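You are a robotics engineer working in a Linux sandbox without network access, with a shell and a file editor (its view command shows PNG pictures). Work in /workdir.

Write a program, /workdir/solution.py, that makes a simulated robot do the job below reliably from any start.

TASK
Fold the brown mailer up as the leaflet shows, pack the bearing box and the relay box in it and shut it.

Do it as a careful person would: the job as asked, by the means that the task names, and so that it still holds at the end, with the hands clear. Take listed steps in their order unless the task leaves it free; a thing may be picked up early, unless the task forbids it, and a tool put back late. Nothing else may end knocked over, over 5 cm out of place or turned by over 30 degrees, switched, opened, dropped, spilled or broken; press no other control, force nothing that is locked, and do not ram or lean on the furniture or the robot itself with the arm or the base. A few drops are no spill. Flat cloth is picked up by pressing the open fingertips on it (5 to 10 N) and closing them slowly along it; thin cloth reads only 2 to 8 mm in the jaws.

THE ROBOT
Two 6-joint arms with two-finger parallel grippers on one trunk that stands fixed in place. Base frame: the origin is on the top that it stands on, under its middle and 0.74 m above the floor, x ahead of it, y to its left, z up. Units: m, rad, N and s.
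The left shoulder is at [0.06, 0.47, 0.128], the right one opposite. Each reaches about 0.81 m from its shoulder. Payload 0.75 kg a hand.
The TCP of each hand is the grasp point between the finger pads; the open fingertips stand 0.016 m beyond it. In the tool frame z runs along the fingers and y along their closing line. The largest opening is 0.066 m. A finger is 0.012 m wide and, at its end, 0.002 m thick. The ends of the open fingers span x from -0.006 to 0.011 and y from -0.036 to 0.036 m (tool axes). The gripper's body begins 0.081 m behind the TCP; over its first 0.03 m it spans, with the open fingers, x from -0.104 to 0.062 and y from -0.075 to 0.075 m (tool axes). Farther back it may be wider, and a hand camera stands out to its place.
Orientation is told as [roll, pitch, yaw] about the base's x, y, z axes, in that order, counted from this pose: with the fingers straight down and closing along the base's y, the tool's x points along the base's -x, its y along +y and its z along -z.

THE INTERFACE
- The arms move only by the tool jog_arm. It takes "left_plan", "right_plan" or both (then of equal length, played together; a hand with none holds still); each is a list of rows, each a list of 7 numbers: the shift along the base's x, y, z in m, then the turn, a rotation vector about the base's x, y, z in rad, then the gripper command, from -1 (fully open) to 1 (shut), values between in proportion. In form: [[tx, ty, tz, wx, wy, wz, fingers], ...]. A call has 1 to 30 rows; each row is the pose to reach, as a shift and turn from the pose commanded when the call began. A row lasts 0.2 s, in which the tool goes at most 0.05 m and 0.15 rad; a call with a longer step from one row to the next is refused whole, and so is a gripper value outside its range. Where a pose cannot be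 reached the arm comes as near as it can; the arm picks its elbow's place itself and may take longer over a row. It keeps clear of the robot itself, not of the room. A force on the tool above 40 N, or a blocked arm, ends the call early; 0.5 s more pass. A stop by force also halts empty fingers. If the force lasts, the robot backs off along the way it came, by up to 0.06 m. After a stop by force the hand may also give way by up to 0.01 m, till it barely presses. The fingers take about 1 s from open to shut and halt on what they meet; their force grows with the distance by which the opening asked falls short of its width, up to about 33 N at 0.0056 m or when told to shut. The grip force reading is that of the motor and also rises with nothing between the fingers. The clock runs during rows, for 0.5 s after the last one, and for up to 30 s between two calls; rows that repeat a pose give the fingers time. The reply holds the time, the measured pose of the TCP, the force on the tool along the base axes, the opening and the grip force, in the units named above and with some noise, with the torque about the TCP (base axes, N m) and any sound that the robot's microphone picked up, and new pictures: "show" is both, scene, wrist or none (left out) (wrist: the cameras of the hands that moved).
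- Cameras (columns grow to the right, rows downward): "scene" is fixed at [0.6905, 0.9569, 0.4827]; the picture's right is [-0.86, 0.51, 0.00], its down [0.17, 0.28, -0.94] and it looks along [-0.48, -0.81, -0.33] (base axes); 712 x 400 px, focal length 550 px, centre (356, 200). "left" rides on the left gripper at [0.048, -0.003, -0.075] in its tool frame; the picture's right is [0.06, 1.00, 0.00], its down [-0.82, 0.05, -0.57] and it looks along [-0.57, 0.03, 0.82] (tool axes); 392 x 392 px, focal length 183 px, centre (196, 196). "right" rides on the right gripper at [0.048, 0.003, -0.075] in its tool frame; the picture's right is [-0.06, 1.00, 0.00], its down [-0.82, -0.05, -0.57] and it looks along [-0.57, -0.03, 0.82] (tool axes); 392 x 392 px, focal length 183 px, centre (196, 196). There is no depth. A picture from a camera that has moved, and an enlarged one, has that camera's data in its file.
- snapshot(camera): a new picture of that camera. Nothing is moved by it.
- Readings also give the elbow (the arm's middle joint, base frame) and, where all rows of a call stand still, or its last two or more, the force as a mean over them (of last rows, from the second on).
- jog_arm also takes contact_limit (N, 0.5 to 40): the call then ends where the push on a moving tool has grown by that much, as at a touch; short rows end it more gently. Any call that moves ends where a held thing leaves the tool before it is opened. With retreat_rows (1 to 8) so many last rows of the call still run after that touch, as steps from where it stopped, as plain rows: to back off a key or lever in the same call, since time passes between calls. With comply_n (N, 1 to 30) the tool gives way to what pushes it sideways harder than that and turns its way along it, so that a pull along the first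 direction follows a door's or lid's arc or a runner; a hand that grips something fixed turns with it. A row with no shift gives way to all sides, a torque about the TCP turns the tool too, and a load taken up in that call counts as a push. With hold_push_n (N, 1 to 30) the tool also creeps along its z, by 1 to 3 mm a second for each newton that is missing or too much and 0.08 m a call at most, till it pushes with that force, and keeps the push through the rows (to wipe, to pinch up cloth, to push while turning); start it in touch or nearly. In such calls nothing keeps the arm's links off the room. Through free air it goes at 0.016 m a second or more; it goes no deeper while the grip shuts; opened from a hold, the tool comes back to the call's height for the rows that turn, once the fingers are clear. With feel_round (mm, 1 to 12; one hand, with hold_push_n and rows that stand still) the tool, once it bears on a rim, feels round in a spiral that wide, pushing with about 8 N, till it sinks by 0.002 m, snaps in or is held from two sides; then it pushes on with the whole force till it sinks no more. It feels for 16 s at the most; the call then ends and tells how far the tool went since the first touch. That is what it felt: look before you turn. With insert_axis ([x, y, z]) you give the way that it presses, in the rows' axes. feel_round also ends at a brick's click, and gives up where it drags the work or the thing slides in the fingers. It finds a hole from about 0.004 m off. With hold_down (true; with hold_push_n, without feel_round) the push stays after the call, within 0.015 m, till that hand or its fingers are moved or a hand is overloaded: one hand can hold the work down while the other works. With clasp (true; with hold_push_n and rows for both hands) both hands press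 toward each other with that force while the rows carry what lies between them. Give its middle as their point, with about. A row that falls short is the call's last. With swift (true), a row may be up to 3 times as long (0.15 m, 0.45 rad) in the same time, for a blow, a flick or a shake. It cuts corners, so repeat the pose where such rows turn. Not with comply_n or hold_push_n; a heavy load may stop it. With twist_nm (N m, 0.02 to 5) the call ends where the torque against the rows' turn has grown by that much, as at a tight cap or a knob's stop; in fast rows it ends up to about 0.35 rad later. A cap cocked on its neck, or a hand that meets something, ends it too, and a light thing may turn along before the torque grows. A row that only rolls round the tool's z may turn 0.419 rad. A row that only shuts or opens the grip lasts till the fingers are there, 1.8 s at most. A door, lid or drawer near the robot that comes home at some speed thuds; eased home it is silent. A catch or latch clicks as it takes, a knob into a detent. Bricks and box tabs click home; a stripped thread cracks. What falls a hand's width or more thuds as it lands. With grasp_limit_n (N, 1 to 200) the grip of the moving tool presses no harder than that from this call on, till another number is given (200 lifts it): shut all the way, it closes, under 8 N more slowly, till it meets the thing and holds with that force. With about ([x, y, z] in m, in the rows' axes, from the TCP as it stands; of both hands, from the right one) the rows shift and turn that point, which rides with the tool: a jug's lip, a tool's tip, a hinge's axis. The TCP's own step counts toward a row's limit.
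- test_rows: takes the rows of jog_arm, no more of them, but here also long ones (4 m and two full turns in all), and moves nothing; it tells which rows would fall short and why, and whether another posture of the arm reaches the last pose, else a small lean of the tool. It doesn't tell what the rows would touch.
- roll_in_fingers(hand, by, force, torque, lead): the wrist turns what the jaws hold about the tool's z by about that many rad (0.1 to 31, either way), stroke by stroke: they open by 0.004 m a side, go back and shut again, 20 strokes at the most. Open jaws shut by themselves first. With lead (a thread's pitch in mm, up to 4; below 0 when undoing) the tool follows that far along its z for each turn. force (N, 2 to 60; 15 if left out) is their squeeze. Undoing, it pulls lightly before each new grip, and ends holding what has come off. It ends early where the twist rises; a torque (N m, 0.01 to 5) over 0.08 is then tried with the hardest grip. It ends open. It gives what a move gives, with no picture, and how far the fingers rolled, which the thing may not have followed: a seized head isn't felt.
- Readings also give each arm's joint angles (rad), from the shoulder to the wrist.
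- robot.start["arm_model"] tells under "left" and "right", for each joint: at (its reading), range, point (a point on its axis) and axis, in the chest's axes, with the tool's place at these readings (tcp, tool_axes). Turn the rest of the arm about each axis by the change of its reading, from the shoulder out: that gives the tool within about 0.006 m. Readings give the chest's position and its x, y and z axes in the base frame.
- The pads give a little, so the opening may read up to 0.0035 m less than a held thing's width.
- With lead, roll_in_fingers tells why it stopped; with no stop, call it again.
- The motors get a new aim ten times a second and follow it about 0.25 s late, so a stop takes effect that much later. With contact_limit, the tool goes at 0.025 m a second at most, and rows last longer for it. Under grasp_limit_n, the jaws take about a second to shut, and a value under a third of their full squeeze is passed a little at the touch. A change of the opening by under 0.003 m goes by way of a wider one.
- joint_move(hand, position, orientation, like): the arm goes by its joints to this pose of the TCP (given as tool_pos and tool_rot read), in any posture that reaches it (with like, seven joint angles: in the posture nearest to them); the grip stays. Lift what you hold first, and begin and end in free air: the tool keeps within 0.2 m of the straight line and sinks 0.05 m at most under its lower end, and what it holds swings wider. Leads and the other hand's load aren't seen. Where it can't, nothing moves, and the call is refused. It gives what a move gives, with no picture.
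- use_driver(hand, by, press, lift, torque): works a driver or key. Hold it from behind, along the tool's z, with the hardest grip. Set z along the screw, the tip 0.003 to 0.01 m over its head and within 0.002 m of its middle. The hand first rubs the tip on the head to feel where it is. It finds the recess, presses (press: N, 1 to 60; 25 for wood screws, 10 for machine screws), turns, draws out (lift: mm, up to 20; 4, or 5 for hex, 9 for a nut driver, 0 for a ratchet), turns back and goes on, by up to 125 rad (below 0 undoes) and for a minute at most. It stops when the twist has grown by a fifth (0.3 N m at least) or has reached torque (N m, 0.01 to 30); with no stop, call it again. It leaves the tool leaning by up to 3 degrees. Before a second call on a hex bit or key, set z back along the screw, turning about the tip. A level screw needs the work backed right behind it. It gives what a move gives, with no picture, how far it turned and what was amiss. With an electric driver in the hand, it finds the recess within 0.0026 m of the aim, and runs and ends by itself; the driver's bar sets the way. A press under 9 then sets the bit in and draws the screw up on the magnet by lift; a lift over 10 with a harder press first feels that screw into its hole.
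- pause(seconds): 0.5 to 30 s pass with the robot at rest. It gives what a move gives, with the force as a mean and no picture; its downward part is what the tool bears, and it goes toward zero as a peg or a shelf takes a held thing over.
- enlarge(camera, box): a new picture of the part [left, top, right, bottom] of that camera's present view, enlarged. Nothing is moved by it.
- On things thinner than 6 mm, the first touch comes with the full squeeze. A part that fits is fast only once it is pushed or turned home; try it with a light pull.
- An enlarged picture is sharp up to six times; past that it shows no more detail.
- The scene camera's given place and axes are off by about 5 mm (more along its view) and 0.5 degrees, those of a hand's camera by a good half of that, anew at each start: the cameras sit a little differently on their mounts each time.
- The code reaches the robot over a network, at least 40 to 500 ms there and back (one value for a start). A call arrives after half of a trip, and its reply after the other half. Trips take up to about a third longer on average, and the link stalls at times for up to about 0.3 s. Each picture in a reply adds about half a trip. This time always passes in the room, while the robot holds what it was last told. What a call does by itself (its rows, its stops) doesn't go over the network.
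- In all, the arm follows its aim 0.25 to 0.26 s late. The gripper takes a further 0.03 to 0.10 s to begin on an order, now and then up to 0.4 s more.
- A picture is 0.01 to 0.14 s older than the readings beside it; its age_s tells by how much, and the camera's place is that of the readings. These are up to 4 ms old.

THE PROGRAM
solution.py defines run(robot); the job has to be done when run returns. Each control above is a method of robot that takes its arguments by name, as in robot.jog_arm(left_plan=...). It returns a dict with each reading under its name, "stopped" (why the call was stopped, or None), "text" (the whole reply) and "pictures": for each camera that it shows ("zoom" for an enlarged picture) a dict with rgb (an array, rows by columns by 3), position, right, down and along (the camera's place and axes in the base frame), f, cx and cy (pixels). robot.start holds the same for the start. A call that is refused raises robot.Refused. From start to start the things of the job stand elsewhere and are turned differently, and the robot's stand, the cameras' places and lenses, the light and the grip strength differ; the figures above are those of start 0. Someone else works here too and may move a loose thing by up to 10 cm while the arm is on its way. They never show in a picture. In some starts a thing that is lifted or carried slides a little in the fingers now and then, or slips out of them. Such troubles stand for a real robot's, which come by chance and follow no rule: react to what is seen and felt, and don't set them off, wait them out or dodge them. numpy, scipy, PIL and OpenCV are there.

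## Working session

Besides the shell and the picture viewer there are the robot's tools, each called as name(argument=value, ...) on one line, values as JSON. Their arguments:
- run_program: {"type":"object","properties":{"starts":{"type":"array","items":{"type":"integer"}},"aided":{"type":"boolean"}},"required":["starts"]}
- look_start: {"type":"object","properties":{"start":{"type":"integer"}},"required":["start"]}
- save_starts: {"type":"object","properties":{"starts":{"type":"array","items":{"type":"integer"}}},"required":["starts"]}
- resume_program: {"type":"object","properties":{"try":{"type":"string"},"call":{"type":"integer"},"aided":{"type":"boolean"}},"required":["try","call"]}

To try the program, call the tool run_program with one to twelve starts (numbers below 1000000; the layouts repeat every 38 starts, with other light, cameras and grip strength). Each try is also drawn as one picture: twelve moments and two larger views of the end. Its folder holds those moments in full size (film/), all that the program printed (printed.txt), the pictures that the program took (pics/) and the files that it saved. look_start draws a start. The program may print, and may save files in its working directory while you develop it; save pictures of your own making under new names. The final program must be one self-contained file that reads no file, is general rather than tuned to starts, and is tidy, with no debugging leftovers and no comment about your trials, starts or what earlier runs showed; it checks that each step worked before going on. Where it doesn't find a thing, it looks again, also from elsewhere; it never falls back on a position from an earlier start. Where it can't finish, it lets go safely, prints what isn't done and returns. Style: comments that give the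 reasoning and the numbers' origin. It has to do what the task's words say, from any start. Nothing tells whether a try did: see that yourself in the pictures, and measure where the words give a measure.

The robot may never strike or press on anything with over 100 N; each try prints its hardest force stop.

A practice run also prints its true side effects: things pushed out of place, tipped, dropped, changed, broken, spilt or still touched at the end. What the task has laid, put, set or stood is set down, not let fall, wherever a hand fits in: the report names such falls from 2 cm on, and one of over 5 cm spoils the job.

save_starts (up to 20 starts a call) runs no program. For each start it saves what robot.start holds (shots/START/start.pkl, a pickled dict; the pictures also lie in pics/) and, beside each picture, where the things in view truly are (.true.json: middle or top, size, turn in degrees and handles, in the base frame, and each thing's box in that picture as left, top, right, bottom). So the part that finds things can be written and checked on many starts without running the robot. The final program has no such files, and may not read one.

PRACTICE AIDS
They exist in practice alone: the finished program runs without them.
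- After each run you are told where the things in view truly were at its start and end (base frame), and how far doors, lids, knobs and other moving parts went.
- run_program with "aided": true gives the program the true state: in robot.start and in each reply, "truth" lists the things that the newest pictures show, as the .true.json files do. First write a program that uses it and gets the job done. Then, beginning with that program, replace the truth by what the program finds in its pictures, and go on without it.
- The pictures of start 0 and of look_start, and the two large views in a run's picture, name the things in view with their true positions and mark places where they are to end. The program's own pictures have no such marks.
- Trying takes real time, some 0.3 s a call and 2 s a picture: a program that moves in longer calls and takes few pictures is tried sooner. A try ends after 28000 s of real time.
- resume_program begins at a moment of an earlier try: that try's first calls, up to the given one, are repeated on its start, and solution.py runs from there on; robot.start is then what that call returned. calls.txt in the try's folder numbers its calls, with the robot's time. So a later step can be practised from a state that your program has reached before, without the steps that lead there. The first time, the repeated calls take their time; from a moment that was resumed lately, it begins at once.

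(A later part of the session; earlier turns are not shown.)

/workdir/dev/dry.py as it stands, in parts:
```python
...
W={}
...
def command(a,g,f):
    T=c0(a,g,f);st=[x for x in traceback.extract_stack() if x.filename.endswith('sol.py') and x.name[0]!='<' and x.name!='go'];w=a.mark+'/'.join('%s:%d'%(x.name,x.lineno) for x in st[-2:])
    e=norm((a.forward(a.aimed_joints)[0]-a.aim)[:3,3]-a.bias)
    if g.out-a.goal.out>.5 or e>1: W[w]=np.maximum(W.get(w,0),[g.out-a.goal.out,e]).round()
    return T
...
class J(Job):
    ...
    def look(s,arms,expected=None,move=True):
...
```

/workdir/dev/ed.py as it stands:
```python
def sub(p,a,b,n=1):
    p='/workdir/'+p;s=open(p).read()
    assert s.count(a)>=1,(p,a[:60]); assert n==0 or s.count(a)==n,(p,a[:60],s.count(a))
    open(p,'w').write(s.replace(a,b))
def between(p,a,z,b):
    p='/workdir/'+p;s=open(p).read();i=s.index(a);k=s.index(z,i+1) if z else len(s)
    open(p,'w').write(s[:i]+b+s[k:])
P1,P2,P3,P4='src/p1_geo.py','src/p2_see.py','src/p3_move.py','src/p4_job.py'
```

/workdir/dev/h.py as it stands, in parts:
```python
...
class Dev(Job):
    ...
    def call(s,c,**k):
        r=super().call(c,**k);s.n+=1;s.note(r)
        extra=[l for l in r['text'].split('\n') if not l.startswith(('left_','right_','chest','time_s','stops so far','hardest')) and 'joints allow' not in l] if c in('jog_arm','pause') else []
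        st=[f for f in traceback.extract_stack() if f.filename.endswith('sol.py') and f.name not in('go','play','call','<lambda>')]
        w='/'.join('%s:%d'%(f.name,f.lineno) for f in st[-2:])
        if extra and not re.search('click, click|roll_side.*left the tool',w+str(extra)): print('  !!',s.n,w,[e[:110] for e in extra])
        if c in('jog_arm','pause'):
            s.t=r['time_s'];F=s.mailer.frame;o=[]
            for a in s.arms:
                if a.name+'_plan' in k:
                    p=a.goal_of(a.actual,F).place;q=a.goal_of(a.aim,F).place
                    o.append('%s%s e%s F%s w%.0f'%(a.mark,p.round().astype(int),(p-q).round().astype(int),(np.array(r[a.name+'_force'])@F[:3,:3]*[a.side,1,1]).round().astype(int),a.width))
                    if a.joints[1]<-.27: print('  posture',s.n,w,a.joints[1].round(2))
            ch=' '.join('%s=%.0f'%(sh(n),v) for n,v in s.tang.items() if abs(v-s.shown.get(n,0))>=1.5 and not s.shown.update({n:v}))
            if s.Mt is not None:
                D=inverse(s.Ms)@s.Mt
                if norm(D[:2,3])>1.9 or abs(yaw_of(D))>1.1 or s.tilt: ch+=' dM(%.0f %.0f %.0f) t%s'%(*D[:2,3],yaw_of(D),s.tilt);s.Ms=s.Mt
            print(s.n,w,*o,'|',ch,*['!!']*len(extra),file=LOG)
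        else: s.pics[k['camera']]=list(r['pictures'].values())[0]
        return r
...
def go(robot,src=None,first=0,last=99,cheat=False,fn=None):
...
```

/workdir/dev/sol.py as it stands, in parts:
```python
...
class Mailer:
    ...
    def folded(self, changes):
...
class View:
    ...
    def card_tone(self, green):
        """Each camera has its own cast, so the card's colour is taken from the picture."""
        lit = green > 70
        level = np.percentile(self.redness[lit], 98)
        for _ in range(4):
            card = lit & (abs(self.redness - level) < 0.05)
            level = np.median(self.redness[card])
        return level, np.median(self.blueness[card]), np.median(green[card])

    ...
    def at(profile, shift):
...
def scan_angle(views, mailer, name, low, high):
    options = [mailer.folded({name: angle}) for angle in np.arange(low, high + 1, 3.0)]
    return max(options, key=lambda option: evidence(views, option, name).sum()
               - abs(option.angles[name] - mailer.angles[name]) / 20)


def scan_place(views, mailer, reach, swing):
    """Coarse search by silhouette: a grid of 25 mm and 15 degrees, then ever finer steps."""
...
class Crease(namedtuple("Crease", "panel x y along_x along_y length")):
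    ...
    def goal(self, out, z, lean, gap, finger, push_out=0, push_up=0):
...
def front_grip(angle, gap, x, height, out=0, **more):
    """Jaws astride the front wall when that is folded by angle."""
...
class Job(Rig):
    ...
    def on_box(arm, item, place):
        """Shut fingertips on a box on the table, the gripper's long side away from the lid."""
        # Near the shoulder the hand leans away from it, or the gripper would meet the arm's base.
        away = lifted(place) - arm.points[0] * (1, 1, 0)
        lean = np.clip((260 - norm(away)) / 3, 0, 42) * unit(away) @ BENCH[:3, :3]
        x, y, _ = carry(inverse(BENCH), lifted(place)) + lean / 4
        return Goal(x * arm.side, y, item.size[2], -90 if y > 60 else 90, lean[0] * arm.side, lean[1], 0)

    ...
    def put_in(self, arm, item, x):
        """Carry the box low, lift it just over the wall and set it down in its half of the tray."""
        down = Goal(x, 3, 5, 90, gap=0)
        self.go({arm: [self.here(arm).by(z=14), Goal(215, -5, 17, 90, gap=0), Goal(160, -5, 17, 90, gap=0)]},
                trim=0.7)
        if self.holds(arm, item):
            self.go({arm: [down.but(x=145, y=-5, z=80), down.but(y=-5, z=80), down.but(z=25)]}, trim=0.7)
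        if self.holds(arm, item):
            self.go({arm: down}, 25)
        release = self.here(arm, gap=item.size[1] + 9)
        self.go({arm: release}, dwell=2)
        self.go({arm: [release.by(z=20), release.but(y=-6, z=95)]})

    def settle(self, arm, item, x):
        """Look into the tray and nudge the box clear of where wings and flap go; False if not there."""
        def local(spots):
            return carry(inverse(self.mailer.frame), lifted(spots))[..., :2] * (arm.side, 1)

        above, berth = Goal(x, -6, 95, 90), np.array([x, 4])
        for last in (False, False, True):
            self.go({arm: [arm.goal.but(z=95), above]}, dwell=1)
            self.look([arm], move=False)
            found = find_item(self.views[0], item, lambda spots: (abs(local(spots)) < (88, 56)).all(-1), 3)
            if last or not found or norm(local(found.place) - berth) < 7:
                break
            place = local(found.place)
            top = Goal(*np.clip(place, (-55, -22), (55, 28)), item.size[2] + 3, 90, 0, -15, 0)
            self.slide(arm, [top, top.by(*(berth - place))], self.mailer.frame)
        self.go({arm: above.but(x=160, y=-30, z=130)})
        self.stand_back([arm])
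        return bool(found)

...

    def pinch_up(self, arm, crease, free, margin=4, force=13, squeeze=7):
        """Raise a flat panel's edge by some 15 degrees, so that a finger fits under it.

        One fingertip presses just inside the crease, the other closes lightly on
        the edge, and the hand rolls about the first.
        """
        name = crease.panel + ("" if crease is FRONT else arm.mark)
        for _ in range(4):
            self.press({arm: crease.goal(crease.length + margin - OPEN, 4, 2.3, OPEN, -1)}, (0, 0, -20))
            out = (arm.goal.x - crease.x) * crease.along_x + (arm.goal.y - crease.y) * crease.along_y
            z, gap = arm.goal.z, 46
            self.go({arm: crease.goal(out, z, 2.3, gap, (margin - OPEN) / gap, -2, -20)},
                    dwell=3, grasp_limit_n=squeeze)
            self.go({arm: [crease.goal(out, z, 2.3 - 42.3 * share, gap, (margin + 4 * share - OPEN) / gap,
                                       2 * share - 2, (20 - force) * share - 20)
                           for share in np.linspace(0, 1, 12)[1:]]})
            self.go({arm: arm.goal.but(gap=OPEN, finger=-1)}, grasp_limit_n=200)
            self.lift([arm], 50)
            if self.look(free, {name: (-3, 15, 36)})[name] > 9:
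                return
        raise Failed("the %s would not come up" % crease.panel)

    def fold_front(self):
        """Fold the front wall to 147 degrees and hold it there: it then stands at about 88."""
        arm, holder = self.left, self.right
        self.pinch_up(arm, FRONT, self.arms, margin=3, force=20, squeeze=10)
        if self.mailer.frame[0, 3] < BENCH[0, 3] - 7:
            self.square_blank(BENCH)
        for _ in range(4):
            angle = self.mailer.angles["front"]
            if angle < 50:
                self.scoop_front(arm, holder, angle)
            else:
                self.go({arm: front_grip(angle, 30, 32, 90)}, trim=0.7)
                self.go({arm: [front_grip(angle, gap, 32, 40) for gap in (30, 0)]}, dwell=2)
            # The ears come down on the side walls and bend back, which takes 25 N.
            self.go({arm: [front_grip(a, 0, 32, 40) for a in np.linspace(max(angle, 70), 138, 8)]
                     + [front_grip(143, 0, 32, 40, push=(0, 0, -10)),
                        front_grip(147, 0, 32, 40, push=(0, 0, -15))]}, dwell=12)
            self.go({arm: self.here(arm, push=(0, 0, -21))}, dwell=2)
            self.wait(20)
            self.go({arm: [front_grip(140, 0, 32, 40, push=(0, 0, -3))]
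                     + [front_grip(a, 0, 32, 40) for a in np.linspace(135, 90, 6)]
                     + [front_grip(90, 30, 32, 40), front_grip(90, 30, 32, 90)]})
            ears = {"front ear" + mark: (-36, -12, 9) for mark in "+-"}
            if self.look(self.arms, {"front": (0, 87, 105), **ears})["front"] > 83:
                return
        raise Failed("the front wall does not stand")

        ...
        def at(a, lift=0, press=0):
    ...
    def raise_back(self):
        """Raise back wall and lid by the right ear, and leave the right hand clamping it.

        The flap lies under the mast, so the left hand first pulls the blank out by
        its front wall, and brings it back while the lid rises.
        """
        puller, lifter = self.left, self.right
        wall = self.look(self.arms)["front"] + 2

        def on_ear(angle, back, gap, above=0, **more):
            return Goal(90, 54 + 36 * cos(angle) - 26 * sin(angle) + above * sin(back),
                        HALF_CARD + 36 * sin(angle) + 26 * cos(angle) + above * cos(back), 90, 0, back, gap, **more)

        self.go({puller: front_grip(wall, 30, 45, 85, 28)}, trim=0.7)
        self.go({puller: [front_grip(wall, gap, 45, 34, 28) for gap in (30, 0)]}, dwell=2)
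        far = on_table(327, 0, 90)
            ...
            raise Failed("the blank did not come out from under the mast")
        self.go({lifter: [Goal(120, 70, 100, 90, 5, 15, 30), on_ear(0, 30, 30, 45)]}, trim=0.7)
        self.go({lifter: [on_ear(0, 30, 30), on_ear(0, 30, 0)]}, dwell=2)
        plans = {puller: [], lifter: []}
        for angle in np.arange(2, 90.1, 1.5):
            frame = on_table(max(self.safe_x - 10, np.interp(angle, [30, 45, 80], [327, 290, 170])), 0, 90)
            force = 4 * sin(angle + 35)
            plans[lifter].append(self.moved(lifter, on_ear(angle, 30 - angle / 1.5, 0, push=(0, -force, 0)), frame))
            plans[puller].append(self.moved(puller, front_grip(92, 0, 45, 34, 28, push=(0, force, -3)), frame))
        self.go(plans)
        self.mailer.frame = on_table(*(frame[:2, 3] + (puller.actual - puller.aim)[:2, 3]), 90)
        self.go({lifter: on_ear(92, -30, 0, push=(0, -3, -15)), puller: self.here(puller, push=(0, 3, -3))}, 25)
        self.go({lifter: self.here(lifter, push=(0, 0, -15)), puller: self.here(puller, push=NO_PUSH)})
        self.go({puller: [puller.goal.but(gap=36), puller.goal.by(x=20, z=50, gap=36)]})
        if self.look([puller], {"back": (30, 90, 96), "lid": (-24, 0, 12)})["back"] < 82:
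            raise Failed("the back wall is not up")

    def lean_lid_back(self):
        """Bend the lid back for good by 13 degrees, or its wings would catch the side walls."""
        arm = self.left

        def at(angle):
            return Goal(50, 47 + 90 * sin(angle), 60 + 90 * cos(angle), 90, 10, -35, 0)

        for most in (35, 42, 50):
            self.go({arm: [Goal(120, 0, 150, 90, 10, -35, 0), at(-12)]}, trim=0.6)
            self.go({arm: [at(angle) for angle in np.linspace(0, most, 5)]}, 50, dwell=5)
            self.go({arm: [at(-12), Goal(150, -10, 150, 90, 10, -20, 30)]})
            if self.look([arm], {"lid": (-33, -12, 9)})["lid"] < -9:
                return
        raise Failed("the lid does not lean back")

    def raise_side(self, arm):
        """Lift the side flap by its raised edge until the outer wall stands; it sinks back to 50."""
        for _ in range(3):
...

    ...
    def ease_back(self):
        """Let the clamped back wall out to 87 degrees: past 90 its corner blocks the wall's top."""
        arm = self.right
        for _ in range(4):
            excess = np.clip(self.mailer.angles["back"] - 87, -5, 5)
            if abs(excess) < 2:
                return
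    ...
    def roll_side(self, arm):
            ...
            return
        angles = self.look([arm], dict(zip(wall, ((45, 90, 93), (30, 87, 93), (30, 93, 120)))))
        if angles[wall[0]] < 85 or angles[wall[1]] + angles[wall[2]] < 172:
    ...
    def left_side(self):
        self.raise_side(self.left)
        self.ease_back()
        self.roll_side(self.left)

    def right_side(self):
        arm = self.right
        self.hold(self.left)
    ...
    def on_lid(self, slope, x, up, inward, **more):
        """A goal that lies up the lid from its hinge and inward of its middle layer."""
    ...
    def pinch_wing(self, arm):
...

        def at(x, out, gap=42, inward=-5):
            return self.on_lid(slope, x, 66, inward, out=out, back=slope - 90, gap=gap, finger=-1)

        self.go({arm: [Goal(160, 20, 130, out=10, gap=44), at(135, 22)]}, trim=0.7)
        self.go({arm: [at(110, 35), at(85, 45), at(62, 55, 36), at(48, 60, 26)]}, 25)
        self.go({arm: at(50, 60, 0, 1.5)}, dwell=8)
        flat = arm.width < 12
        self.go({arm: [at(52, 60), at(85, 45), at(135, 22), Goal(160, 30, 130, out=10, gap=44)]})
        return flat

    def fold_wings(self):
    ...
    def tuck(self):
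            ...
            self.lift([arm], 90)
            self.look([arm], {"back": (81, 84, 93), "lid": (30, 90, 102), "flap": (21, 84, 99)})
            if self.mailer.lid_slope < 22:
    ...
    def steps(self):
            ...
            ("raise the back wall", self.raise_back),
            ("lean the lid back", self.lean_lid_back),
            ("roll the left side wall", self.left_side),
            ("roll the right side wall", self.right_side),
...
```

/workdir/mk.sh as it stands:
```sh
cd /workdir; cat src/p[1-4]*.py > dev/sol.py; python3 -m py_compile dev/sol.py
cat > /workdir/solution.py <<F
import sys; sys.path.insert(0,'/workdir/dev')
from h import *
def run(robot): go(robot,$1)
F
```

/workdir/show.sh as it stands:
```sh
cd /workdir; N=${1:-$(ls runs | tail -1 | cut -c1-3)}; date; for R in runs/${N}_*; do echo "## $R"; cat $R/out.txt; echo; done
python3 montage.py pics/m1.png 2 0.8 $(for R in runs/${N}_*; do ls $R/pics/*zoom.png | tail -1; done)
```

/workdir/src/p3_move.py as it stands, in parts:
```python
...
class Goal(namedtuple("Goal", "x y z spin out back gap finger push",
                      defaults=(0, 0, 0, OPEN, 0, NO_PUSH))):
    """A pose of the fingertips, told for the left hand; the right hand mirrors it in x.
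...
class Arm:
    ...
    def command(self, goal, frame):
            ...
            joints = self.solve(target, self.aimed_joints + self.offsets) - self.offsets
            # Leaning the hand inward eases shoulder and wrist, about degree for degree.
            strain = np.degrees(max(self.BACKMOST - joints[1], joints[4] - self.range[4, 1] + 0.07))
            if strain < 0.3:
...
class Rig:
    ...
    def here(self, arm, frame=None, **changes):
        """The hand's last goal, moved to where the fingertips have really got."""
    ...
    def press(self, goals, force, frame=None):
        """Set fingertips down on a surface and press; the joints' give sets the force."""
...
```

View /workdir/pics/v.png

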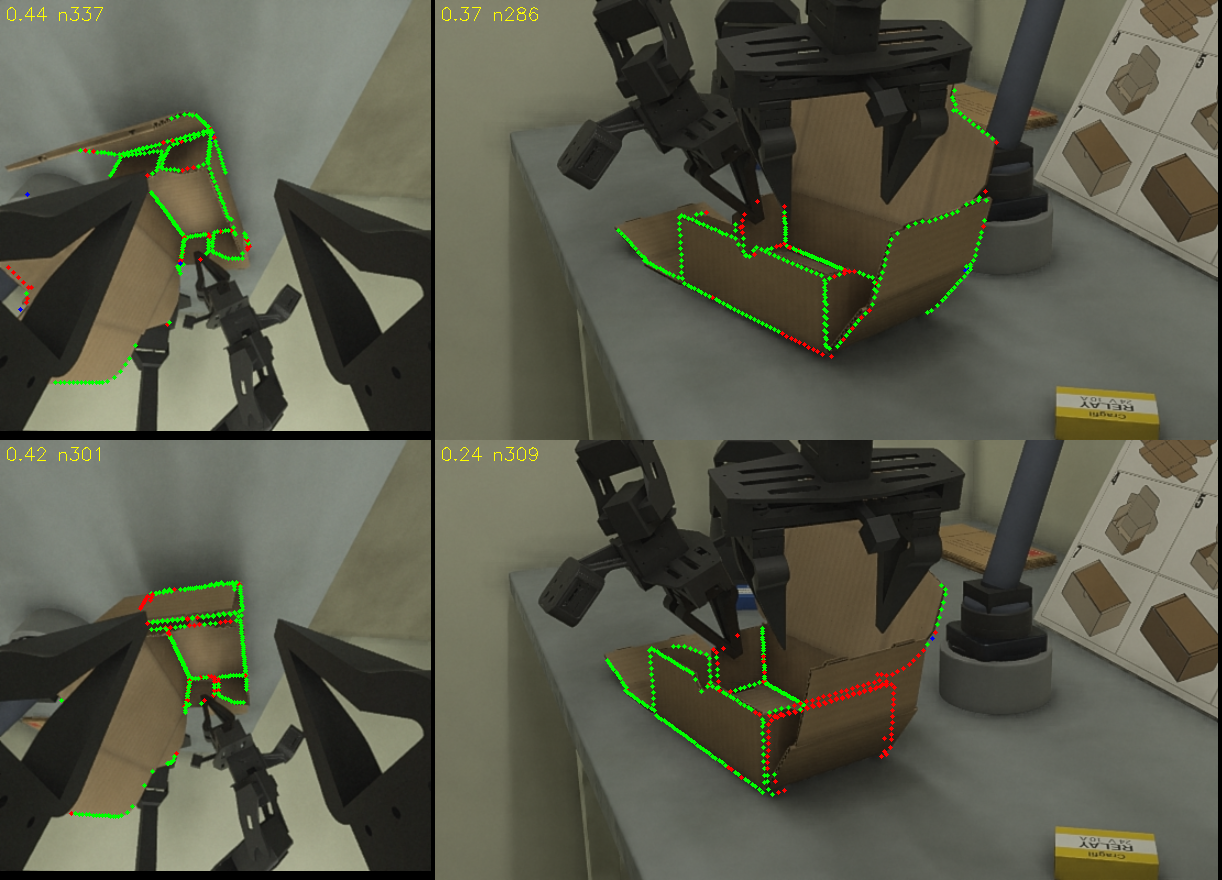

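```bash
cd /workdir && for r in runs/06[46]_*; do echo $r $(sed -n '/== 3/,$p' $r/log.txt | grep -v '^look' | grep -E ' front=' | sed -E 's/^([0-9]+) ([a-z_]+).* front=([0-9]+).*/\2:\3/'); done; grep -h '^item' runs/066_start{9,18,14}/log.txt | sed 's/  */ /g' | awk '{printf "%s %s ", $2,$4; for(i=8;i<=NF;i++) if($i=="err"){printf "%s %s %s %s; ", $(i+1),$(i+2),$(i+3),substr($(i+4),1,3)}}'; echo; grep -h -B1 -A4 'settle' runs/066_start18/log.txt | sed 's/  */ /g' | cut -c1-140 | head -30;  sed -n '/== 14/,$p' runs/066_start18/log.txt | grep -v stand_back| sed 's/  */ /g' | cut -c1-170
```

```text
runs/064_start12 fold_ears:87 fold_ears:90 fold_ears:88 fold_ears:90 raise_back:93 right_side:91 tuck:84 press_shut:91
runs/064_start18
runs/064_start3 fold_ears:90 fold_ears:91 fold_ears:88 fold_ears:91 fold_ears:88 fold_ears:90 raise_back:91 raise_back:93 look:91
runs/064_start9 fold_ears:83 fold_ears:81 fold_ears:85 fold_front_ear:83 fold_ears:84 raise_back:93 raise_back:86
runs/066_start14 fold_ears:88 fold_ears:90 fold_ears:89 fold_front_ear:87 fold_ears:90 raise_back:93 look:91
runs/066_start18 fold_ears:91 fold_front_ear:90 fold_ears:92 fold_ears:90 fold_ears:91 tuck:84 press_shut:89
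runs/066_start3 fold_ears:90 fold_ears:92 fold_ears:88 fold_ears:91 raise_back:93 look:91
runs/066_start9 fold_ears:89 fold_ears:91 fold_ears:89 fold_ears:91 fold_ears:89 raise_back:91
26 m0.9 [-4.9 -2. ] -2; 28 m0.6 [-4. -1.1] -1 [0.; 35 m0.6 [-4. -1.9] -1 [0.; 39 m6.2 [4.5 1.8] 4 [-0; 41 m0.7 [4.9 4.8] -0 [-0; 301 m0.7 [-4.1 -1.7] -1 [0.; 309 m0.5 [-2.2 -1.5] -1 [0.; 311 m0.6 [-2.2 -1.8] -1 [0.; 320 m0.8 [-0.1 -1.9] -1 [0.; 324 m0.6 [4.8 4.6] 0 [-0; 332 m0.5 [3.3 1. ] -0; 334 m0.3 [3.4 1.4] 0 [0.; 343 m0.9 [-0.7 -1.5] -0 [0.; 26 m1.8 [-1.8 1.5] -2 [0.; 28 m0.6 [ 0.4 -1.8] -0; 32 m6.9 [ 3.9 -5.4] -25; 34 m0.6 [1.1 0.3] -0 [0.; 306 m0.6 [ 0.5 -1.7] -0; 315 m0.6 [ 0.7 -1.9] -1; 317 m0.6 [ 0.6 -1.7] -0; 326 m0.5 [-0.1 -2.2] -0 [0.; 330 m1.0 [1. 1.2] -2 [0.; 338 m0.7 [ 0.5 -0.6] -0; 340 m0.7 [ 0.4 -0.2] -0; 349 m0.8 [ 2.3 -0.5] -1; 26 m0.6 [-1.3 2.6] 1 [0.; 29 m0.5 [-0.8 2.5] 1 [0.; 36 m0.6 [-1.6 2.7] -0 [0.; 40 m1.0 [ 1.3 -1.3] 0; 43 m0.5 [ 1.2 -1.3] -0; 50 m0.6 [ 0.4 -1.8] 0; 
323 pack:987/put_in:1034 -[33 -7 92] e[ 0 -1 -3] F[ 0 0 -7] w58 | 
324 pack:988/settle:1043 -[33 -7 94] e[ 0 -1 -1] F[-8 -5 -2] w66 | 
look 326 q0.47 0s M(196 6 93) err(-1.0 0.0 0.1) inner-:92/97 top-:89/82
item 326 beari m0.5 [195.7 -27.2] 93 err [-0.1 -2.2] -0 [0.203, -0.025, 0.011] 
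327 pack:988/settle:1051 -[160 -31 127] e[ 0 -1 -3] F[-11 -8 0] w66 | 
328 settle:1052/stand_back:779 -[167 -17 128] e[ 0 -2 -2] F[-10 -7 2] w66 | 
329 find:935/sight:920 +[326 183 62] e[1 1 0] F[-1 0 5] w66 | 
item 330 relay m1.0 [ -0.2 329.1] 33 err [1. 1.2] -2 [0.006, 0.328, 0.009] 
331 slide:945/press:752 +[325 181 25] e[ 0 -1 0] F[-2 0 4] w0 | 
332 slide:945/press:753 +[326 183 19] e[0 1 2] F[ 0 -1 33] w0 | 
--
346 pack:987/put_in:1034 +[32 -7 93] e[ 0 -1 -2] F[-3 0 -6] w45 | 
347 pack:988/settle:1043 +[32 -7 94] e[-1 -1 -1] F[-7 -2 -3] w66 | 
look 349 q0.46 0s M(198 7 93) err(-0.2 -2.0 0.2) inner-:92/97 top-:89/82
item 349 relay m0.8 [194. 36.4] 182 err [ 2.3 -0.5] -1 [0.199, 0.037, 0.012] 
350 pack:988/settle:1051 +[160 -31 127] e[ 0 -1 -3] F[-11 -4 -2] w66 | 
351 settle:1052/stand_back:779 +[152 -32 127] e[ 0 -1 -3] F[-5 -2 -1] w66 | 
352 wait:671 | 
== 11 fold the wings
353 fold_wing:1386/hold:1355 +[120 -9 107] e[ 0 -1 -1] F[-9 -6 0] w0 | 
354 hold:1356/press:752 +[ 91 -10 71] e[ 1 -2 0] F[ 0 -2 3] w0 | 
== 14 tuck the flap in
445 tuck:1487 +[ 26 -52 156] e[1 1 8] F[-5 -6 4] w42 | 
446 tuck:1489 +[ 22 -47 64] e[-3 3 -3] F[ 9 10 1] w42 | lid=77 flap=97
447 tuck:1492 +[ 20 -10 89] e[-5 7 3] F[-7 -5 10] w59 | inner-=96 front=84 lid=73 flap=92 dM(-0 -6 -3) t0
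448 tuck:1493 +[ 25 -20 60] e[ 0 1 -2] F[ 3 3 21] w40 | lid=98 flap=81
449 tuck:1494/lift:760 +[ 26 -23 143] e[ 1 -2 -7] F[-2 -2 -6] w40 | back=85
look 452 q0.44 0s M(169 17 69) back=91 lid=91 flap=78 err(0.2 -0.6 -0.6) inner-:92/96 inner+:92/86 front:91/84 wing-:99/95 back:91/85 top-:87/83 lid:91/98
453 let_go:1359/lift:760 -[ 89 -12 84] e[-1 -1 1] F[-1 -3 -6] w0 | 
455 wait:671 | 
== 15 press the mailer shut
look 459 q0.36 0s M(167 19 70) err(1.2 2.4 -0.5) inner-:92/96 inner+:92/86 front:91/84 wing-:99/95 back:91/85 top-:87/83 lid:90/98
look 459 q0.37 1s M(172 18 69) err(1.7 -2.4 -0.7) inner-:92/96 inner+:92/86 front:92/84 wing-:99/95 back:90/85 top-:87/83 lid:91/98
460 press_shut:1507 +[ 20 -16 115] e[ 0 -1 0] F[7 7 0] w0 -[ 45 -77 94] e[ 0 -1 1] F[10 2 0] w0 | 
461 press_shut:1508/press:752 +[ 21 -13 68] e[ 1 2 -1] F[-1 -1 4] w0 | 
462 press_shut:1508/press:753 +[ 22 -15 59] e[ 2 0 -2] F[ 3 3 10] w0 | 
463 press_shut:1508/press:755 +[ 22 -14 59] e[0 0 0] F[-10 -10 26] w0 | 
464 press_shut:1509 +[ 23 -21 59] e[ 0 -1 0] F[ 3 13 24] w0 | back=91 lid=91 flap=88
465 press_shut:1510 +[ 22 -21 59] e[0 0 0] F[ 3 9 24] w0 -[ 46 -75 49] e[1 1 1] F[-2 -1 5] w0 | 
466 press_shut:1511 -[ 46 -61 47] e[ 1 -4 -1] F[-11 -11 -5] w0 | front=89
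467 press_shut:1512 +[ 22 -21 59] e[0 0 0] F[ 1 2 18] w0 -[ 46 -77 48] e[ 1 -1 0] F[10 2 0] w0 | 
468 press_shut:1513/lift:760 +[ 24 -23 107] e[ 2 -1 -2] F[-1 -2 -7] w0 -[ 47 -79 96] e[ 1 -1 -2] F[ 0 1 -9] w0 | 
look 472 q0.51 0s M(169 17 69) front=91 back=91 lid=91 err(0.6 -0.5 -0.6) inner-:92/96 inner+:92/86 wing-:99/95 top-:87/83 flap:82/88
473 wait:671 | 
474 withdraw:1523 +[154 0 126] e[ 1 -1 -1] F[-6 -8 2] w66 -[ 149 -108 128] e[0 0 0] F[-11 -2 3] w66 | 
475 withdraw:1525 +[172 8 170] e[ 2 -2 0] F[-2 -2 -5] w66 -[ 167 -117 169] e[ 0 0 -1] F[-1 0 -6] w66 | 
```

```bash
cd /workdir && cp -r src src_066 && python3 - <<'E'
import sys; sys.path.insert(0,'dev')
from ed import *
between(P4,"    def lean_lid_back(self):","    def raise_side(","")
sub(P4,"""            ("lean the lid back", self.lean_lid_back),
""","")
sub(P4,"""        self.raise_side(self.left)
        self.ease_back()
""","""        self.ease_back()
        self.raise_side(self.left)
        self.look([self.left], {"back": (78, 87, 96)}, move=False)
        self.ease_back()
""")
sub(P4,'self.mailer.angles["back"] - 87, -5, 5)\n            if abs(excess) < 2:','self.mailer.angles["back"] - 86, -7, 7)\n            if abs(excess) < 2:')
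sub(P4,"out to 87 degrees","out to 86 degrees")
sub(P4,"""front_grip(147, 0, 32, 40, push=(0, 0, -15))]}, dwell=12)
            self.go({arm: self.here(arm, push=(0, 0, -21))}, dwell=2)""","""front_grip(146, 0, 32, 40, push=(0, 0, -14))]}, dwell=3)""")
sub(P4,'**ears})["front"] > 83:','**ears})["front"] > 81:')
sub(P4,"front_grip(92, 0, 45, 34, 28,","front_grip(88, 0, 45, 34, 28,")
sub(P4,'wall = self.look(self.arms)["front"] + 2','wall = self.look(self.arms)["front"]')
sub(P4,"def pinch_up(self, arm, crease, free, margin=4, force=13","def pinch_up(self, arm, crease, free, force=13")
sub(P4,"""        for _ in range(4):
            self.press({arm: crease.goal(crease.length + margin""","""        for margin in (3, 2, 4, 1, 5, 3):
            self.press({arm: crease.goal(crease.length + margin""")
sub(P4,"margin=3, force=20","force=20")
sub(P4,"Goal(x * arm.side, y, item.size[2], -90","Goal(x * arm.side, y, item.size[2] + 2, -90")
sub(P4,"down = Goal(x, 3, 5, 90, gap=0)","down = Goal(x, 0, 5, 90, gap=0)")
sub(P4,"np.array([x, 4])","np.array([x, 3])")
between(P4,"        def at(x, out, gap=42, inward=-5):","        return flat",'''        def at(x, out, gap=42, inward=-5):
            return self.on_lid(slope, x, 70, inward, out=out, back=slope - 90, gap=gap, finger=-1)

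        # At more than 40 degrees the hand would line up with the forearm, where the wrist flips.
        self.go({arm: [Goal(160, 20, 130, out=10, gap=44), at(135, 12)]}, trim=0.7)
        self.go({arm: [at(110, 20), at(85, 30), at(62, 37, 36), at(48, 40, 26)]}, 25)
        self.go({arm: at(50, 40, 0, 1.5)}, dwell=8)
        flat = arm.width < 12
        self.go({arm: [at(52, 40), at(85, 30), at(135, 12), Goal(160, 30, 130, out=10, gap=44)]}, 75)
''')
sub(P4,'''self.look([arm], {"back": (81, 84, 93), "lid": (30, 90, 102), "flap": (21, 84, 99)})''','''self.look([arm], {"front": (81, 84, 93), "lid": (30, 96, 102), "back": (81, 84, 93),
                              "flap": (21, 84, 99)})''')
between(P2,"    options = [mailer.folded({name: angle})","    return max(options",'''    options = [mailer.folded({name: angle}) for angle in np.arange(low, high + 1, 3.0)]
    if name == "back" and mailer.lid_slope < 30:
        # A lid that is down stays down as the back wall leans.
        options = [option.folded({"lid": option.angles["lid"] + option.lid_slope - mailer.lid_slope})
                   for option in options]
''')
sub(P4,"((45, 90, 93), (30, 87, 93), (30, 93, 120))","((45, 90, 93), (0, 87, 93), (0, 93, 120))")
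sub(P3,"""            # Leaning the hand inward eases shoulder and wrist, about degree for degree.
            strain = np.degrees(max(self.BACKMOST - joints[1], joints[4] - self.range[4, 1] + 0.07))""","""            # Leaning the hand inward brings the upper arm forward, about degree for degree.
            strain = np.degrees(self.BACKMOST - joints[1])""")
sub('dev/dry.py',"if g.out-a.goal.out>.5 or e>1: W[w]=np.maximum(W.get(w,0),[g.out-a.goal.out,e]).round()","if g.out-a.goal.out>4 or e>1 or a.aimed_joints[4]<.35: W[w]=np.maximum(W.get(w,-999),[g.out-a.goal.out,e,-100*a.aimed_joints[4]]).round().astype(int)")
sub('dev/h.py',"print('  !!',s.n,w,[e[:110] for e in extra])","s.k=getattr(s,'k',0)+1;s.k<9 and print('  !!',s.n,w,[e[:90] for e in extra])")
E
sh mk.sh 'cheat=False'; python3 dev/dry.py 120; python3 dev/dry.py 240
```

```text
t 734 {'-find:935/sight:924': (11, 0, -110), '+find:935/sight:924': (11, 0, -110), '+find:939/sight:924': (11, 0, -118), '+left_side:1331/roll_side:1305': (9, 0, -105), '+hold:1346/press:756': (0, 0, -30), '+hold:1346/press:757': (0, 0, -29), '+hold:1346/press:759': (0, 0, -28), '-right_side:1340/roll_side:1305': (8, 0, -117), '+let_go:1349/lift:764': (0, 0, -28), '+let_go:1350/stand_back:783': (0, 0, -30), '-find:939/sight:924': (9, 0, -117), '-fold_wing:1380/crease_wing:1398': (24, 0, -113), '+fold_wing:1380/crease_wing:1398': (24, 0, -113), '+fold_flap:1434': (18, 0, -115), '+lower_lid:1453': (5, 0, -110), '-let_go:1349/lift:764': (0, 0, -34), '+press_shut:1505/lift:764': (0, 0, -32)}
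t 719 {'-find:935/sight:924': (11, 0, -110), '+find:935/sight:924': (11, 0, -110), '+find:939/sight:924': (10, 0, -117), '+let_go:1349/lift:764': (0, 0, -34), '-find:939/sight:924': (9, 0, -117), '-fold_wing:1380/crease_wing:1398': (22, 0, -111), '+fold_wing:1380/crease_wing:1398': (22, 0, -111), '+fold_flap:1434': (15, 0, -122), '+lower_lid:1453': (4, 0, -113)}
```

run_program(starts=[9,5,3,0], aided=true)

```text
start 9: the program ran to its end; ended at 873 s after 465 calls; force stops 0; side effects: none; picture: runs/067_start9/film.png
truly, at the start (base frame, m): brown mailer middle [0.178, -0.018, 0.002], turned 53.0 degrees; bearing box middle [0.105, -0.254, 0.008], turned 98.0 degrees; brown mailer inside top [0.175, -0.016, 0.003], turned 53.0 degrees; relay box middle [-0.006, 0.265, 0.009], turned -6.0 degrees; brown mailer right front ear middle [0.312, 0.024, 0.002], turned to -0.0 degrees (shut 90.0, open 0.0); brown mailer right inner wall middle [0.291, 0.133, 0.002], turned to 0.0 degrees (shut 90.0, open 0.0); brown mailer right wall top middle [0.271, 0.107, 0.002], turned to 0.0 degrees (shut 90.0, open 0.0); brown mailer right outer wall middle [0.252, 0.081, 0.002], turned to -0.0 degrees (shut 90.0, open 0.0); brown mailer front wall middle [0.245, -0.068, 0.002], turned to 0.0 degrees (shut 90.0, open 0.0); brown mailer left front ear middle [0.176, -0.158, 0.002], turned to -0.0 degrees (shut 90.0, open 0.0); brown mailer right back ear middle [0.18, 0.122, 0.002], turned to 0.0 degrees (shut 90.0, open 0.0); brown mailer left outer wall middle [0.105, -0.117, 0.002], turned to -0.0 degrees (shut 90.0, open 0.0); brown mailer back wall middle [0.111, 0.032, 0.002], turned to -0.0 degrees (shut 90.0, open 0.0); brown mailer right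 lid wing middle [0.107, 0.164, 0.002], turned to 0.0 degrees (shut 90.0, open 0.0); brown mailer left inner wall middle [0.066, -0.169, 0.002], turned to 0.0 degrees (shut 90.0, open 0.0); brown mailer left back ear middle [0.044, -0.06, 0.002], turned to 0.0 degrees (shut 90.0, open 0.0)
truly, at the end (base frame, m): brown mailer right wall top middle [0.214, 0.099, 0.061], turned to 90.6 degrees (shut 90.0, open 0.0); brown mailer left wall top middle [0.192, -0.08, 0.061], turned to 80.5 degrees (shut 90.0, open 0.0); brown mailer right outer wall middle [0.214, 0.103, 0.031], turned to 89.5 degrees (shut 90.0, open 0.0); brown mailer right lid wing middle [0.207, 0.09, 0.037], turned to 94.1 degrees (shut 90.0, open 0.0); brown mailer right inner wall middle [0.213, 0.096, 0.031], turned to 88.7 degrees (shut 90.0, open 0.0); brown mailer left outer wall middle [0.191, -0.083, 0.031], turned to 89.6 degrees (shut 90.0, open 0.0); brown mailer left inner wall middle [0.192, -0.076, 0.033], turned to 98.7 degrees (shut 90.0, open 0.0); brown mailer left lid wing middle [0.187, -0.07, 0.037], turned to 92.9 degrees (shut 90.0, open 0.0); brown mailer lid middle [0.197, 0.011, 0.058], turned to 96.2 degrees (shut 90.0, open 0.0); brown mailer back wall middle [0.147, 0.017, 0.031], turned to 86.3 degrees (shut 90.0, open 0.0); brown mailer tuck flap middle [0.251, 0.004, 0.03], turned to 82.9 degrees (shut 90.0, open 0.0); brown mailer front wall middle [0.256, 0.003, 0.031], turned to 91.3 degrees (shut 90.0, open 0.0)
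truly, parts that move: brown mailer right front ear turns from 90 (shut) to 0 (open) degrees: -0 at the start, -27.8 to 157.6 on the way, 89.5 at the end; brown mailer right inner wall turns from 90 (shut) to 0 (open) degrees: 0 at the start, 0 to 109.4 on the way, 88.7 at the end; brown mailer right wall top turns from 90 (shut) to 0 (open) degrees: 0 at the start, 0 to 98 on the way, 90.6 at the end; brown mailer right outer wall turns from 90 (shut) to 0 (open) degrees: -0 at the start, -0.2 to 90.6 on the way, 89.5 at the end; brown mailer front wall turns from 90 (shut) to 0 (open) degrees: 0 at the start, 0 to 148.3 on the way, 91.3 at the end; brown mailer left front ear turns from 90 (shut) to 0 (open) degrees: -0 at the start, -27.8 to 156.9 on the way, 89.5 at the end; brown mailer right back ear turns from 90 (shut) to 0 (open) degrees: 0 at the start, 0 to 172 on the way, 89.5 at the end; brown mailer left outer wall turns from 90 (shut) to 0 (open) degrees: -0 at the start, -0.2 to 91.3 on the way, 89.6 at the end

start 5: the program ran to its end; ended at 928 s after 523 calls; force stops 0; side effects: none; picture: runs/067_start5/film.png
truly, at the start (base frame, m): brown mailer middle [0.142, -0.005, 0.002], turned -95.0 degrees; bearing box middle [0.232, 0.26, 0.008], turned -59.0 degrees; brown mailer inside top [0.146, -0.005, 0.003], turned -95.0 degrees; relay box middle [0.235, -0.252, 0.009], turned 166.0 degrees; brown mailer right lid wing middle [0.298, -0.123, 0.002], turned to 0.0 degrees (shut 90.0, open 0.0); leaflet middle [0.513, -0.084, 0.133], turned -98.0 degrees; brown mailer lid middle [0.307, -0.02, 0.002], turned to -0.0 degrees (shut 90.0, open 0.0); brown mailer right back ear middle [0.214, -0.126, 0.002], turned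 to 0.0 degrees (shut 90.0, open 0.0); brown mailer tuck flap middle [0.385, -0.027, 0.002], turned to -0.0 degrees (shut 90.0, open 0.0); brown mailer back wall middle [0.226, -0.013, 0.002], turned to -0.0 degrees (shut 90.0, open 0.0); brown mailer left lid wing middle [0.317, 0.083, 0.002], turned to 0.0 degrees (shut 90.0, open 0.0); brown mailer right outer wall middle [0.131, -0.128, 0.002], turned to -0.0 degrees (shut 90.0, open 0.0); brown mailer right wall top middle [0.128, -0.16, 0.002], turned to 0.0 degrees (shut 90.0, open 0.0); brown mailer left back ear middle [0.234, 0.101, 0.002], turned to 0.0 degrees (shut 90.0, open 0.0); brown mailer right inner wall middle [0.125, -0.192, 0.002], turned to 0.0 degrees (shut 90.0, open 0.0); brown mailer left wall top middle [0.156, 0.15, 0.002], turned to 0.0 degrees (shut 90.0, open 0.0)
truly, at the end (base frame, m): brown mailer middle [0.201, 0.001, 0.002], turned 84.0 degrees; brown mailer right wall top middle [0.211, 0.09, 0.06], turned to 91.7 degrees (shut 90.0, open 0.0); brown mailer left wall top middle [0.192, -0.089, 0.06], turned to 93.8 degrees (shut 90.0, open 0.0); brown mailer right outer wall middle [0.211, 0.094, 0.031], turned to 89.5 degrees (shut 90.0, open 0.0); brown mailer right lid wing middle [0.204, 0.081, 0.037], turned to 94.4 degrees (shut 90.0, open 0.0); brown mailer right inner wall middle [0.211, 0.086, 0.031], turned to 87.6 degrees (shut 90.0, open 0.0); brown mailer left outer wall middle [0.191, -0.092, 0.031], turned to 89.5 degrees (shut 90.0, open 0.0); brown mailer left inner wall middle [0.192, -0.085, 0.031], turned to 85.5 degrees (shut 90.0, open 0.0); brown mailer left lid wing middle [0.187, -0.079, 0.037], turned to 94.7 degrees (shut 90.0, open 0.0); brown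 mailer left back ear middle [0.16, -0.086, 0.031], turned to 89.5 degrees (shut 90.0, open 0.0); brown mailer lid middle [0.196, 0.001, 0.058], turned to 95.8 degrees (shut 90.0, open 0.0); brown mailer front wall middle [0.254, -0.005, 0.031], turned to 91.3 degrees (shut 90.0, open 0.0); brown mailer tuck flap middle [0.25, -0.005, 0.03], turned to 83.3 degrees (shut 90.0, open 0.0); brown mailer back wall middle [0.146, 0.007, 0.031], turned to 86.7 degrees (shut 90.0, open 0.0); leaflet middle [0.513, -0.084, 0.133], turned -98.0 degrees; marker pen middle [0.548, -0.39, 0.009], turned -70.0 degrees
truly, parts that move: brown mailer right lid wing turns from 90 (shut) to 0 (open) degrees: 0 at the start, 0 to 172 on the way, 94.4 at the end; brown mailer lid turns from 90 (shut) to 0 (open) degrees: -0 at the start, -13.5 to 98 on the way, 95.8 at the end; brown mailer right back ear turns from 90 (shut) to 0 (open) degrees: 0 at the start, 0 to 172 on the way, 89.5 at the end; brown mailer tuck flap turns from 90 (shut) to 0 (open) degrees: -0 at the start, -0 to 106.1 on the way, 83.3 at the end; brown mailer back wall turns from 90 (shut) to 0 (open) degrees: -0 at the start, -0.1 to 92.6 on the way, 86.7 at the end; brown mailer left lid wing turns from 90 (shut) to 0 (open) degrees: 0 at the start, 0 to 172 on the way, 94.7 at the end; brown mailer right outer wall turns from 90 (shut) to 0 (open) degrees: -0 at the start, -0.2 to 90.9 on the way, 89.5 at the end; brown mailer right wall top turns from 90 (shut) to 0 (open) degrees: 0 at the start, 0 to 97.6 on the way, 91.7 at the end

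start 3: the program ran to its end; ended at 942 s after 428 calls; force stops 0; side effects: none; picture: runs/067_start3/film.png
truly, at the start (base frame, m): brown mailer middle [0.159, 0.022, 0.002], turned 65.0 degrees; bearing box middle [0.108, -0.353, 0.008], turned 156.0 degrees; brown mailer inside top [0.156, 0.024, 0.003], turned 65.0 degrees; relay box middle [0.088, 0.279, 0.009], turned -35.0 degrees; brown mailer right front ear middle [0.282, 0.091, 0.002], turned to -0.0 degrees (shut 90.0, open 0.0); brown mailer right wall top middle [0.225, 0.164, 0.002], turned to 0.0 degrees (shut 90.0, open 0.0); brown mailer right inner wall middle [0.239, 0.193, 0.002], turned to 0.0 degrees (shut 90.0, open 0.0); brown mailer right outer wall middle [0.211, 0.134, 0.002], turned to -0.0 degrees (shut 90.0, open 0.0); brown mailer front wall middle [0.235, -0.013, 0.002], turned to 0.0 degrees (shut 90.0, open 0.0); brown mailer right back ear middle [0.133, 0.16, 0.002], turned to 0.0 degrees (shut 90.0, open 0.0); brown mailer left front ear middle [0.186, -0.115, 0.002], turned to -0.0 degrees (shut 90.0, open 0.0); brown mailer back wall middle [0.084, 0.058, 0.002], turned to -0.0 degrees (shut 90.0, open 0.0); brown mailer right lid wing middle [0.053, 0.186, 0.002], turned to 0.0 degrees (shut 90.0, open 0.0); brown mailer left outer wall middle [0.107, -0.089, 0.002], turned to -0.0 degrees (shut 90.0, open 0.0); brown mailer left wall top middle [0.094, -0.119, 0.002], turned to 0.0 degrees (shut 90.0, open 0.0); brown mailer left inner wall middle [0.08, -0.148, 0.002], turned to 0.0 degrees (shut 90.0, open 0.0)
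truly, at the end (base frame, m): brown mailer right wall top middle [0.218, 0.092, 0.06], turned to 92.0 degrees (shut 90.0, open 0.0); brown mailer left wall top middle [0.202, -0.088, 0.061], turned to 81.3 degrees (shut 90.0, open 0.0); brown mailer right outer wall middle [0.218, 0.095, 0.031], turned to 89.5 degrees (shut 90.0, open 0.0); brown mailer right lid wing middle [0.213, 0.082, 0.037], turned to 95.2 degrees (shut 90.0, open 0.0); brown mailer right inner wall middle [0.217, 0.088, 0.031], turned to 87.3 degrees (shut 90.0, open 0.0); brown mailer left outer wall middle [0.202, -0.091, 0.031], turned to 89.6 degrees (shut 90.0, open 0.0); brown mailer left inner wall middle [0.202, -0.084, 0.033], turned to 97.9 degrees (shut 90.0, open 0.0); brown mailer left lid wing middle [0.199, -0.077, 0.037], turned to 95.4 degrees (shut 90.0, open 0.0); brown mailer lid middle [0.206, 0.002, 0.058], turned to 94.4 degrees (shut 90.0, open 0.0); brown mailer back wall middle [0.155, 0.007, 0.031], turned to 88.2 degrees (shut 90.0, open 0.0); brown mailer front wall middle [0.263, -0.003, 0.031], turned to 91.3 degrees (shut 90.0, open 0.0); brown mailer tuck flap middle [0.259, -0.002, 0.03], turned to 84.9 degrees (shut 90.0, open 0.0)
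truly, parts that move: brown mailer right front ear turns from 90 (shut) to 0 (open) degrees: -0 at the start, -33.1 to 157.5 on the way, 89.5 at the end; brown mailer right wall top turns from 90 (shut) to 0 (open) degrees: 0 at the start, 0 to 98.2 on the way, 92 at the end; brown mailer right inner wall turns from 90 (shut) to 0 (open) degrees: 0 at the start, -0.2 to 110.4 on the way, 87.3 at the end; brown mailer right outer wall turns from 90 (shut) to 0 (open) degrees: -0 at the start, -0.2 to 90.5 on the way, 89.5 at the end; brown mailer front wall turns from 90 (shut) to 0 (open) degrees: 0 at the start, 0 to 149.7 on the way, 91.3 at the end; brown mailer right back ear turns from 90 (shut) to 0 (open) degrees: 0 at the start, 0 to 172 on the way, 89.5 at the end; brown mailer left front ear turns from 90 (shut) to 0 (open) degrees: -0 at the start, -33.1 to 159 on the way, 89.5 at the end; brown mailer back wall turns from 90 (shut) to 0 (open) degrees: -0 at the start, -0.1 to 92.6 on the way, 88.2 at the end

start 0: the program ran to its end; ended at 838 s after 460 calls; force stops 0; side effects: none; picture: runs/067_start0/film.png
truly, at the start (base frame, m): brown mailer middle [0.187, 0.027, 0.002], turned 105.0 degrees; bearing box middle [0.061, -0.309, 0.008], turned -130.0 degrees; brown mailer inside top [0.183, 0.026, 0.003], turned 105.0 degrees; relay box middle [0.101, 0.284, 0.009], turned -1.0 degrees; brown mailer left front ear middle [0.295, -0.061, 0.002], turned to -0.0 degrees (shut 90.0, open 0.0); brown mailer left wall top middle [0.227, -0.124, 0.002], turned to 0.0 degrees (shut 90.0, open 0.0); brown mailer left outer wall middle [0.219, -0.092, 0.002], turned to -0.0 degrees (shut 90.0, open 0.0); brown mailer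 left inner wall middle [0.236, -0.155, 0.002], turned to 0.0 degrees (shut 90.0, open 0.0); brown mailer front wall middle [0.267, 0.049, 0.002], turned to 0.0 degrees (shut 90.0, open 0.0); brown mailer left back ear middle [0.137, -0.104, 0.002], turned to 0.0 degrees (shut 90.0, open 0.0); brown mailer right front ear middle [0.236, 0.158, 0.002], turned to -0.0 degrees (shut 90.0, open 0.0); brown mailer right outer wall middle [0.155, 0.146, 0.002], turned to -0.0 degrees (shut 90.0, open 0.0); brown mailer back wall middle [0.106, 0.005, 0.002], turned to -0.0 degrees (shut 90.0, open 0.0); brown mailer right wall top middle [0.146, 0.177, 0.002], turned to 0.0 degrees (shut 90.0, open 0.0); brown mailer right inner wall middle [0.138, 0.209, 0.002], turned to 0.0 degrees (shut 90.0, open 0.0); brown mailer left lid wing middle [0.053, -0.116, 0.002], turned to 0.0 degrees (shut 90.0, open 0.0)
truly, at the end (base frame, m): brown mailer right wall top middle [0.235, 0.102, 0.061], turned to 82.9 degrees (shut 90.0, open 0.0); brown mailer left wall top middle [0.217, -0.077, 0.061], turned to 79.6 degrees (shut 90.0, open 0.0); brown mailer right back ear middle [0.202, 0.105, 0.032], turned to 89.8 degrees (shut 90.0, open 0.0); brown mailer right outer wall middle [0.236, 0.105, 0.031], turned to 89.6 degrees (shut 90.0, open 0.0); brown mailer right lid wing middle [0.225, 0.093, 0.036], turned to 93.5 degrees (shut 90.0, open 0.0); brown mailer right inner wall middle [0.235, 0.098, 0.032], turned to 96.3 degrees (shut 90.0, open 0.0); brown mailer left outer wall middle [0.216, -0.081, 0.031], turned to 89.6 degrees (shut 90.0, open 0.0); brown mailer left inner wall middle [0.217, -0.074, 0.033], turned to 99.6 degrees (shut 90.0, open 0.0); brown mailer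 left lid wing middle [0.209, -0.067, 0.036], turned to 94.6 degrees (shut 90.0, open 0.0); brown mailer lid middle [0.217, 0.013, 0.058], turned to 99.6 degrees (shut 90.0, open 0.0); brown mailer back wall middle [0.169, 0.018, 0.031], turned to 82.9 degrees (shut 90.0, open 0.0); brown mailer tuck flap middle [0.273, 0.007, 0.03], turned to 79.1 degrees (shut 90.0, open 0.0); brown mailer front wall middle [0.279, 0.007, 0.031], turned to 90.7 degrees (shut 90.0, open 0.0)
truly, parts that move: brown mailer left front ear turns from 90 (shut) to 0 (open) degrees: -0 at the start, -27.8 to 157.5 on the way, 89.5 at the end; brown mailer left wall top turns from 90 (shut) to 0 (open) degrees: 0 at the start, 0 to 87.2 on the way, 79.6 at the end; brown mailer left outer wall turns from 90 (shut) to 0 (open) degrees: -0 at the start, -0.2 to 90.9 on the way, 89.6 at the end; brown mailer left inner wall turns from 90 (shut) to 0 (open) degrees: 0 at the start, 0 to 110.8 on the way, 99.6 at the end; brown mailer front wall turns from 90 (shut) to 0 (open) degrees: 0 at the start, 0 to 148.2 on the way, 90.7 at the end; brown mailer left back ear turns from 90 (shut) to 0 (open) degrees: 0 at the start, 0 to 171.6 on the way, 89.6 at the end; brown mailer right front ear turns from 90 (shut) to 0 (open) degrees: -0 at the start, -27.8 to 157.7 on the way, 89.5 at the end; brown mailer right outer wall turns from 90 (shut) to 0 (open) degrees: -0 at the start, -0.2 to 90.9 on the way, 89.6 at the end
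```

```bash
cd /workdir && sh show.sh | cut -c1-260 | head -50
```

```text
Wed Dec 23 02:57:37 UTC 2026
## runs/067_start0
cal [3.2 1.8] 0.1 [  0  -3   7 -18 -12 -20] [-0.1 -0.2 -0.8] [ -7  -1   3  17 -21  29] [ 1.1 -0.8  2. ]
ok0@24 ok1@50 ok2@90 ok3@138 ok4@186 ok5@206 ok6@237 ok7@269 ok8@284 ok9@331 ok10@382 ok11@391 ok12@402 ok13@413 ok14@457 DONE t=838

## runs/067_start3
cal [ 3.1 -0.3] -0.0 [ -7 -11   9  27 -16 -17] [ 2.6 -0.8 -4.5] [ -4  -8   3  20 -21 -42] [-1.9  0.  -3.3]
ok0@24 ok1@59 ok2@88 ok3@136 ok4@184 ok5@204 ok6@231 ok7@263 ok8@278 ok9@325 ok10@376 ok11@385 ok12@396 ok13@407 ok14@425 DONE t=941

## runs/067_start5
cal [-0.3  2. ] 0.1 [  1 -16  16 -10   4 -66] [ -1.8  -0.  -10.3] [-16 -15   8  80 -19  -9] [ 2.9  0.5 -3.9]
ok0@24 ok1@129 ok2@182 ok3@230 ok4@278 ok5@298 ok6@329 ok7@360 ok8@375 ok9@420 ok10@471 ok11@480 ok12@491 ok13@502 ok14@520 DONE t=928

## runs/067_start9
cal [ 2.2 -2.2] -0.3 [ 32   1  -5 -40 -38 -81] [ 2.3  1.3 -7.8] [  2   7  -6 -44  24 -43] [ 1.7  3.1 -4.4]
ok0@24 ok1@68 ok2@108 ok3@156 ok4@204 ok5@224 ok6@256 ok7@287 ok8@302 ok9@349 ok10@400 ok11@409 ok12@420 ok13@431 ok14@462 DONE t=873
```

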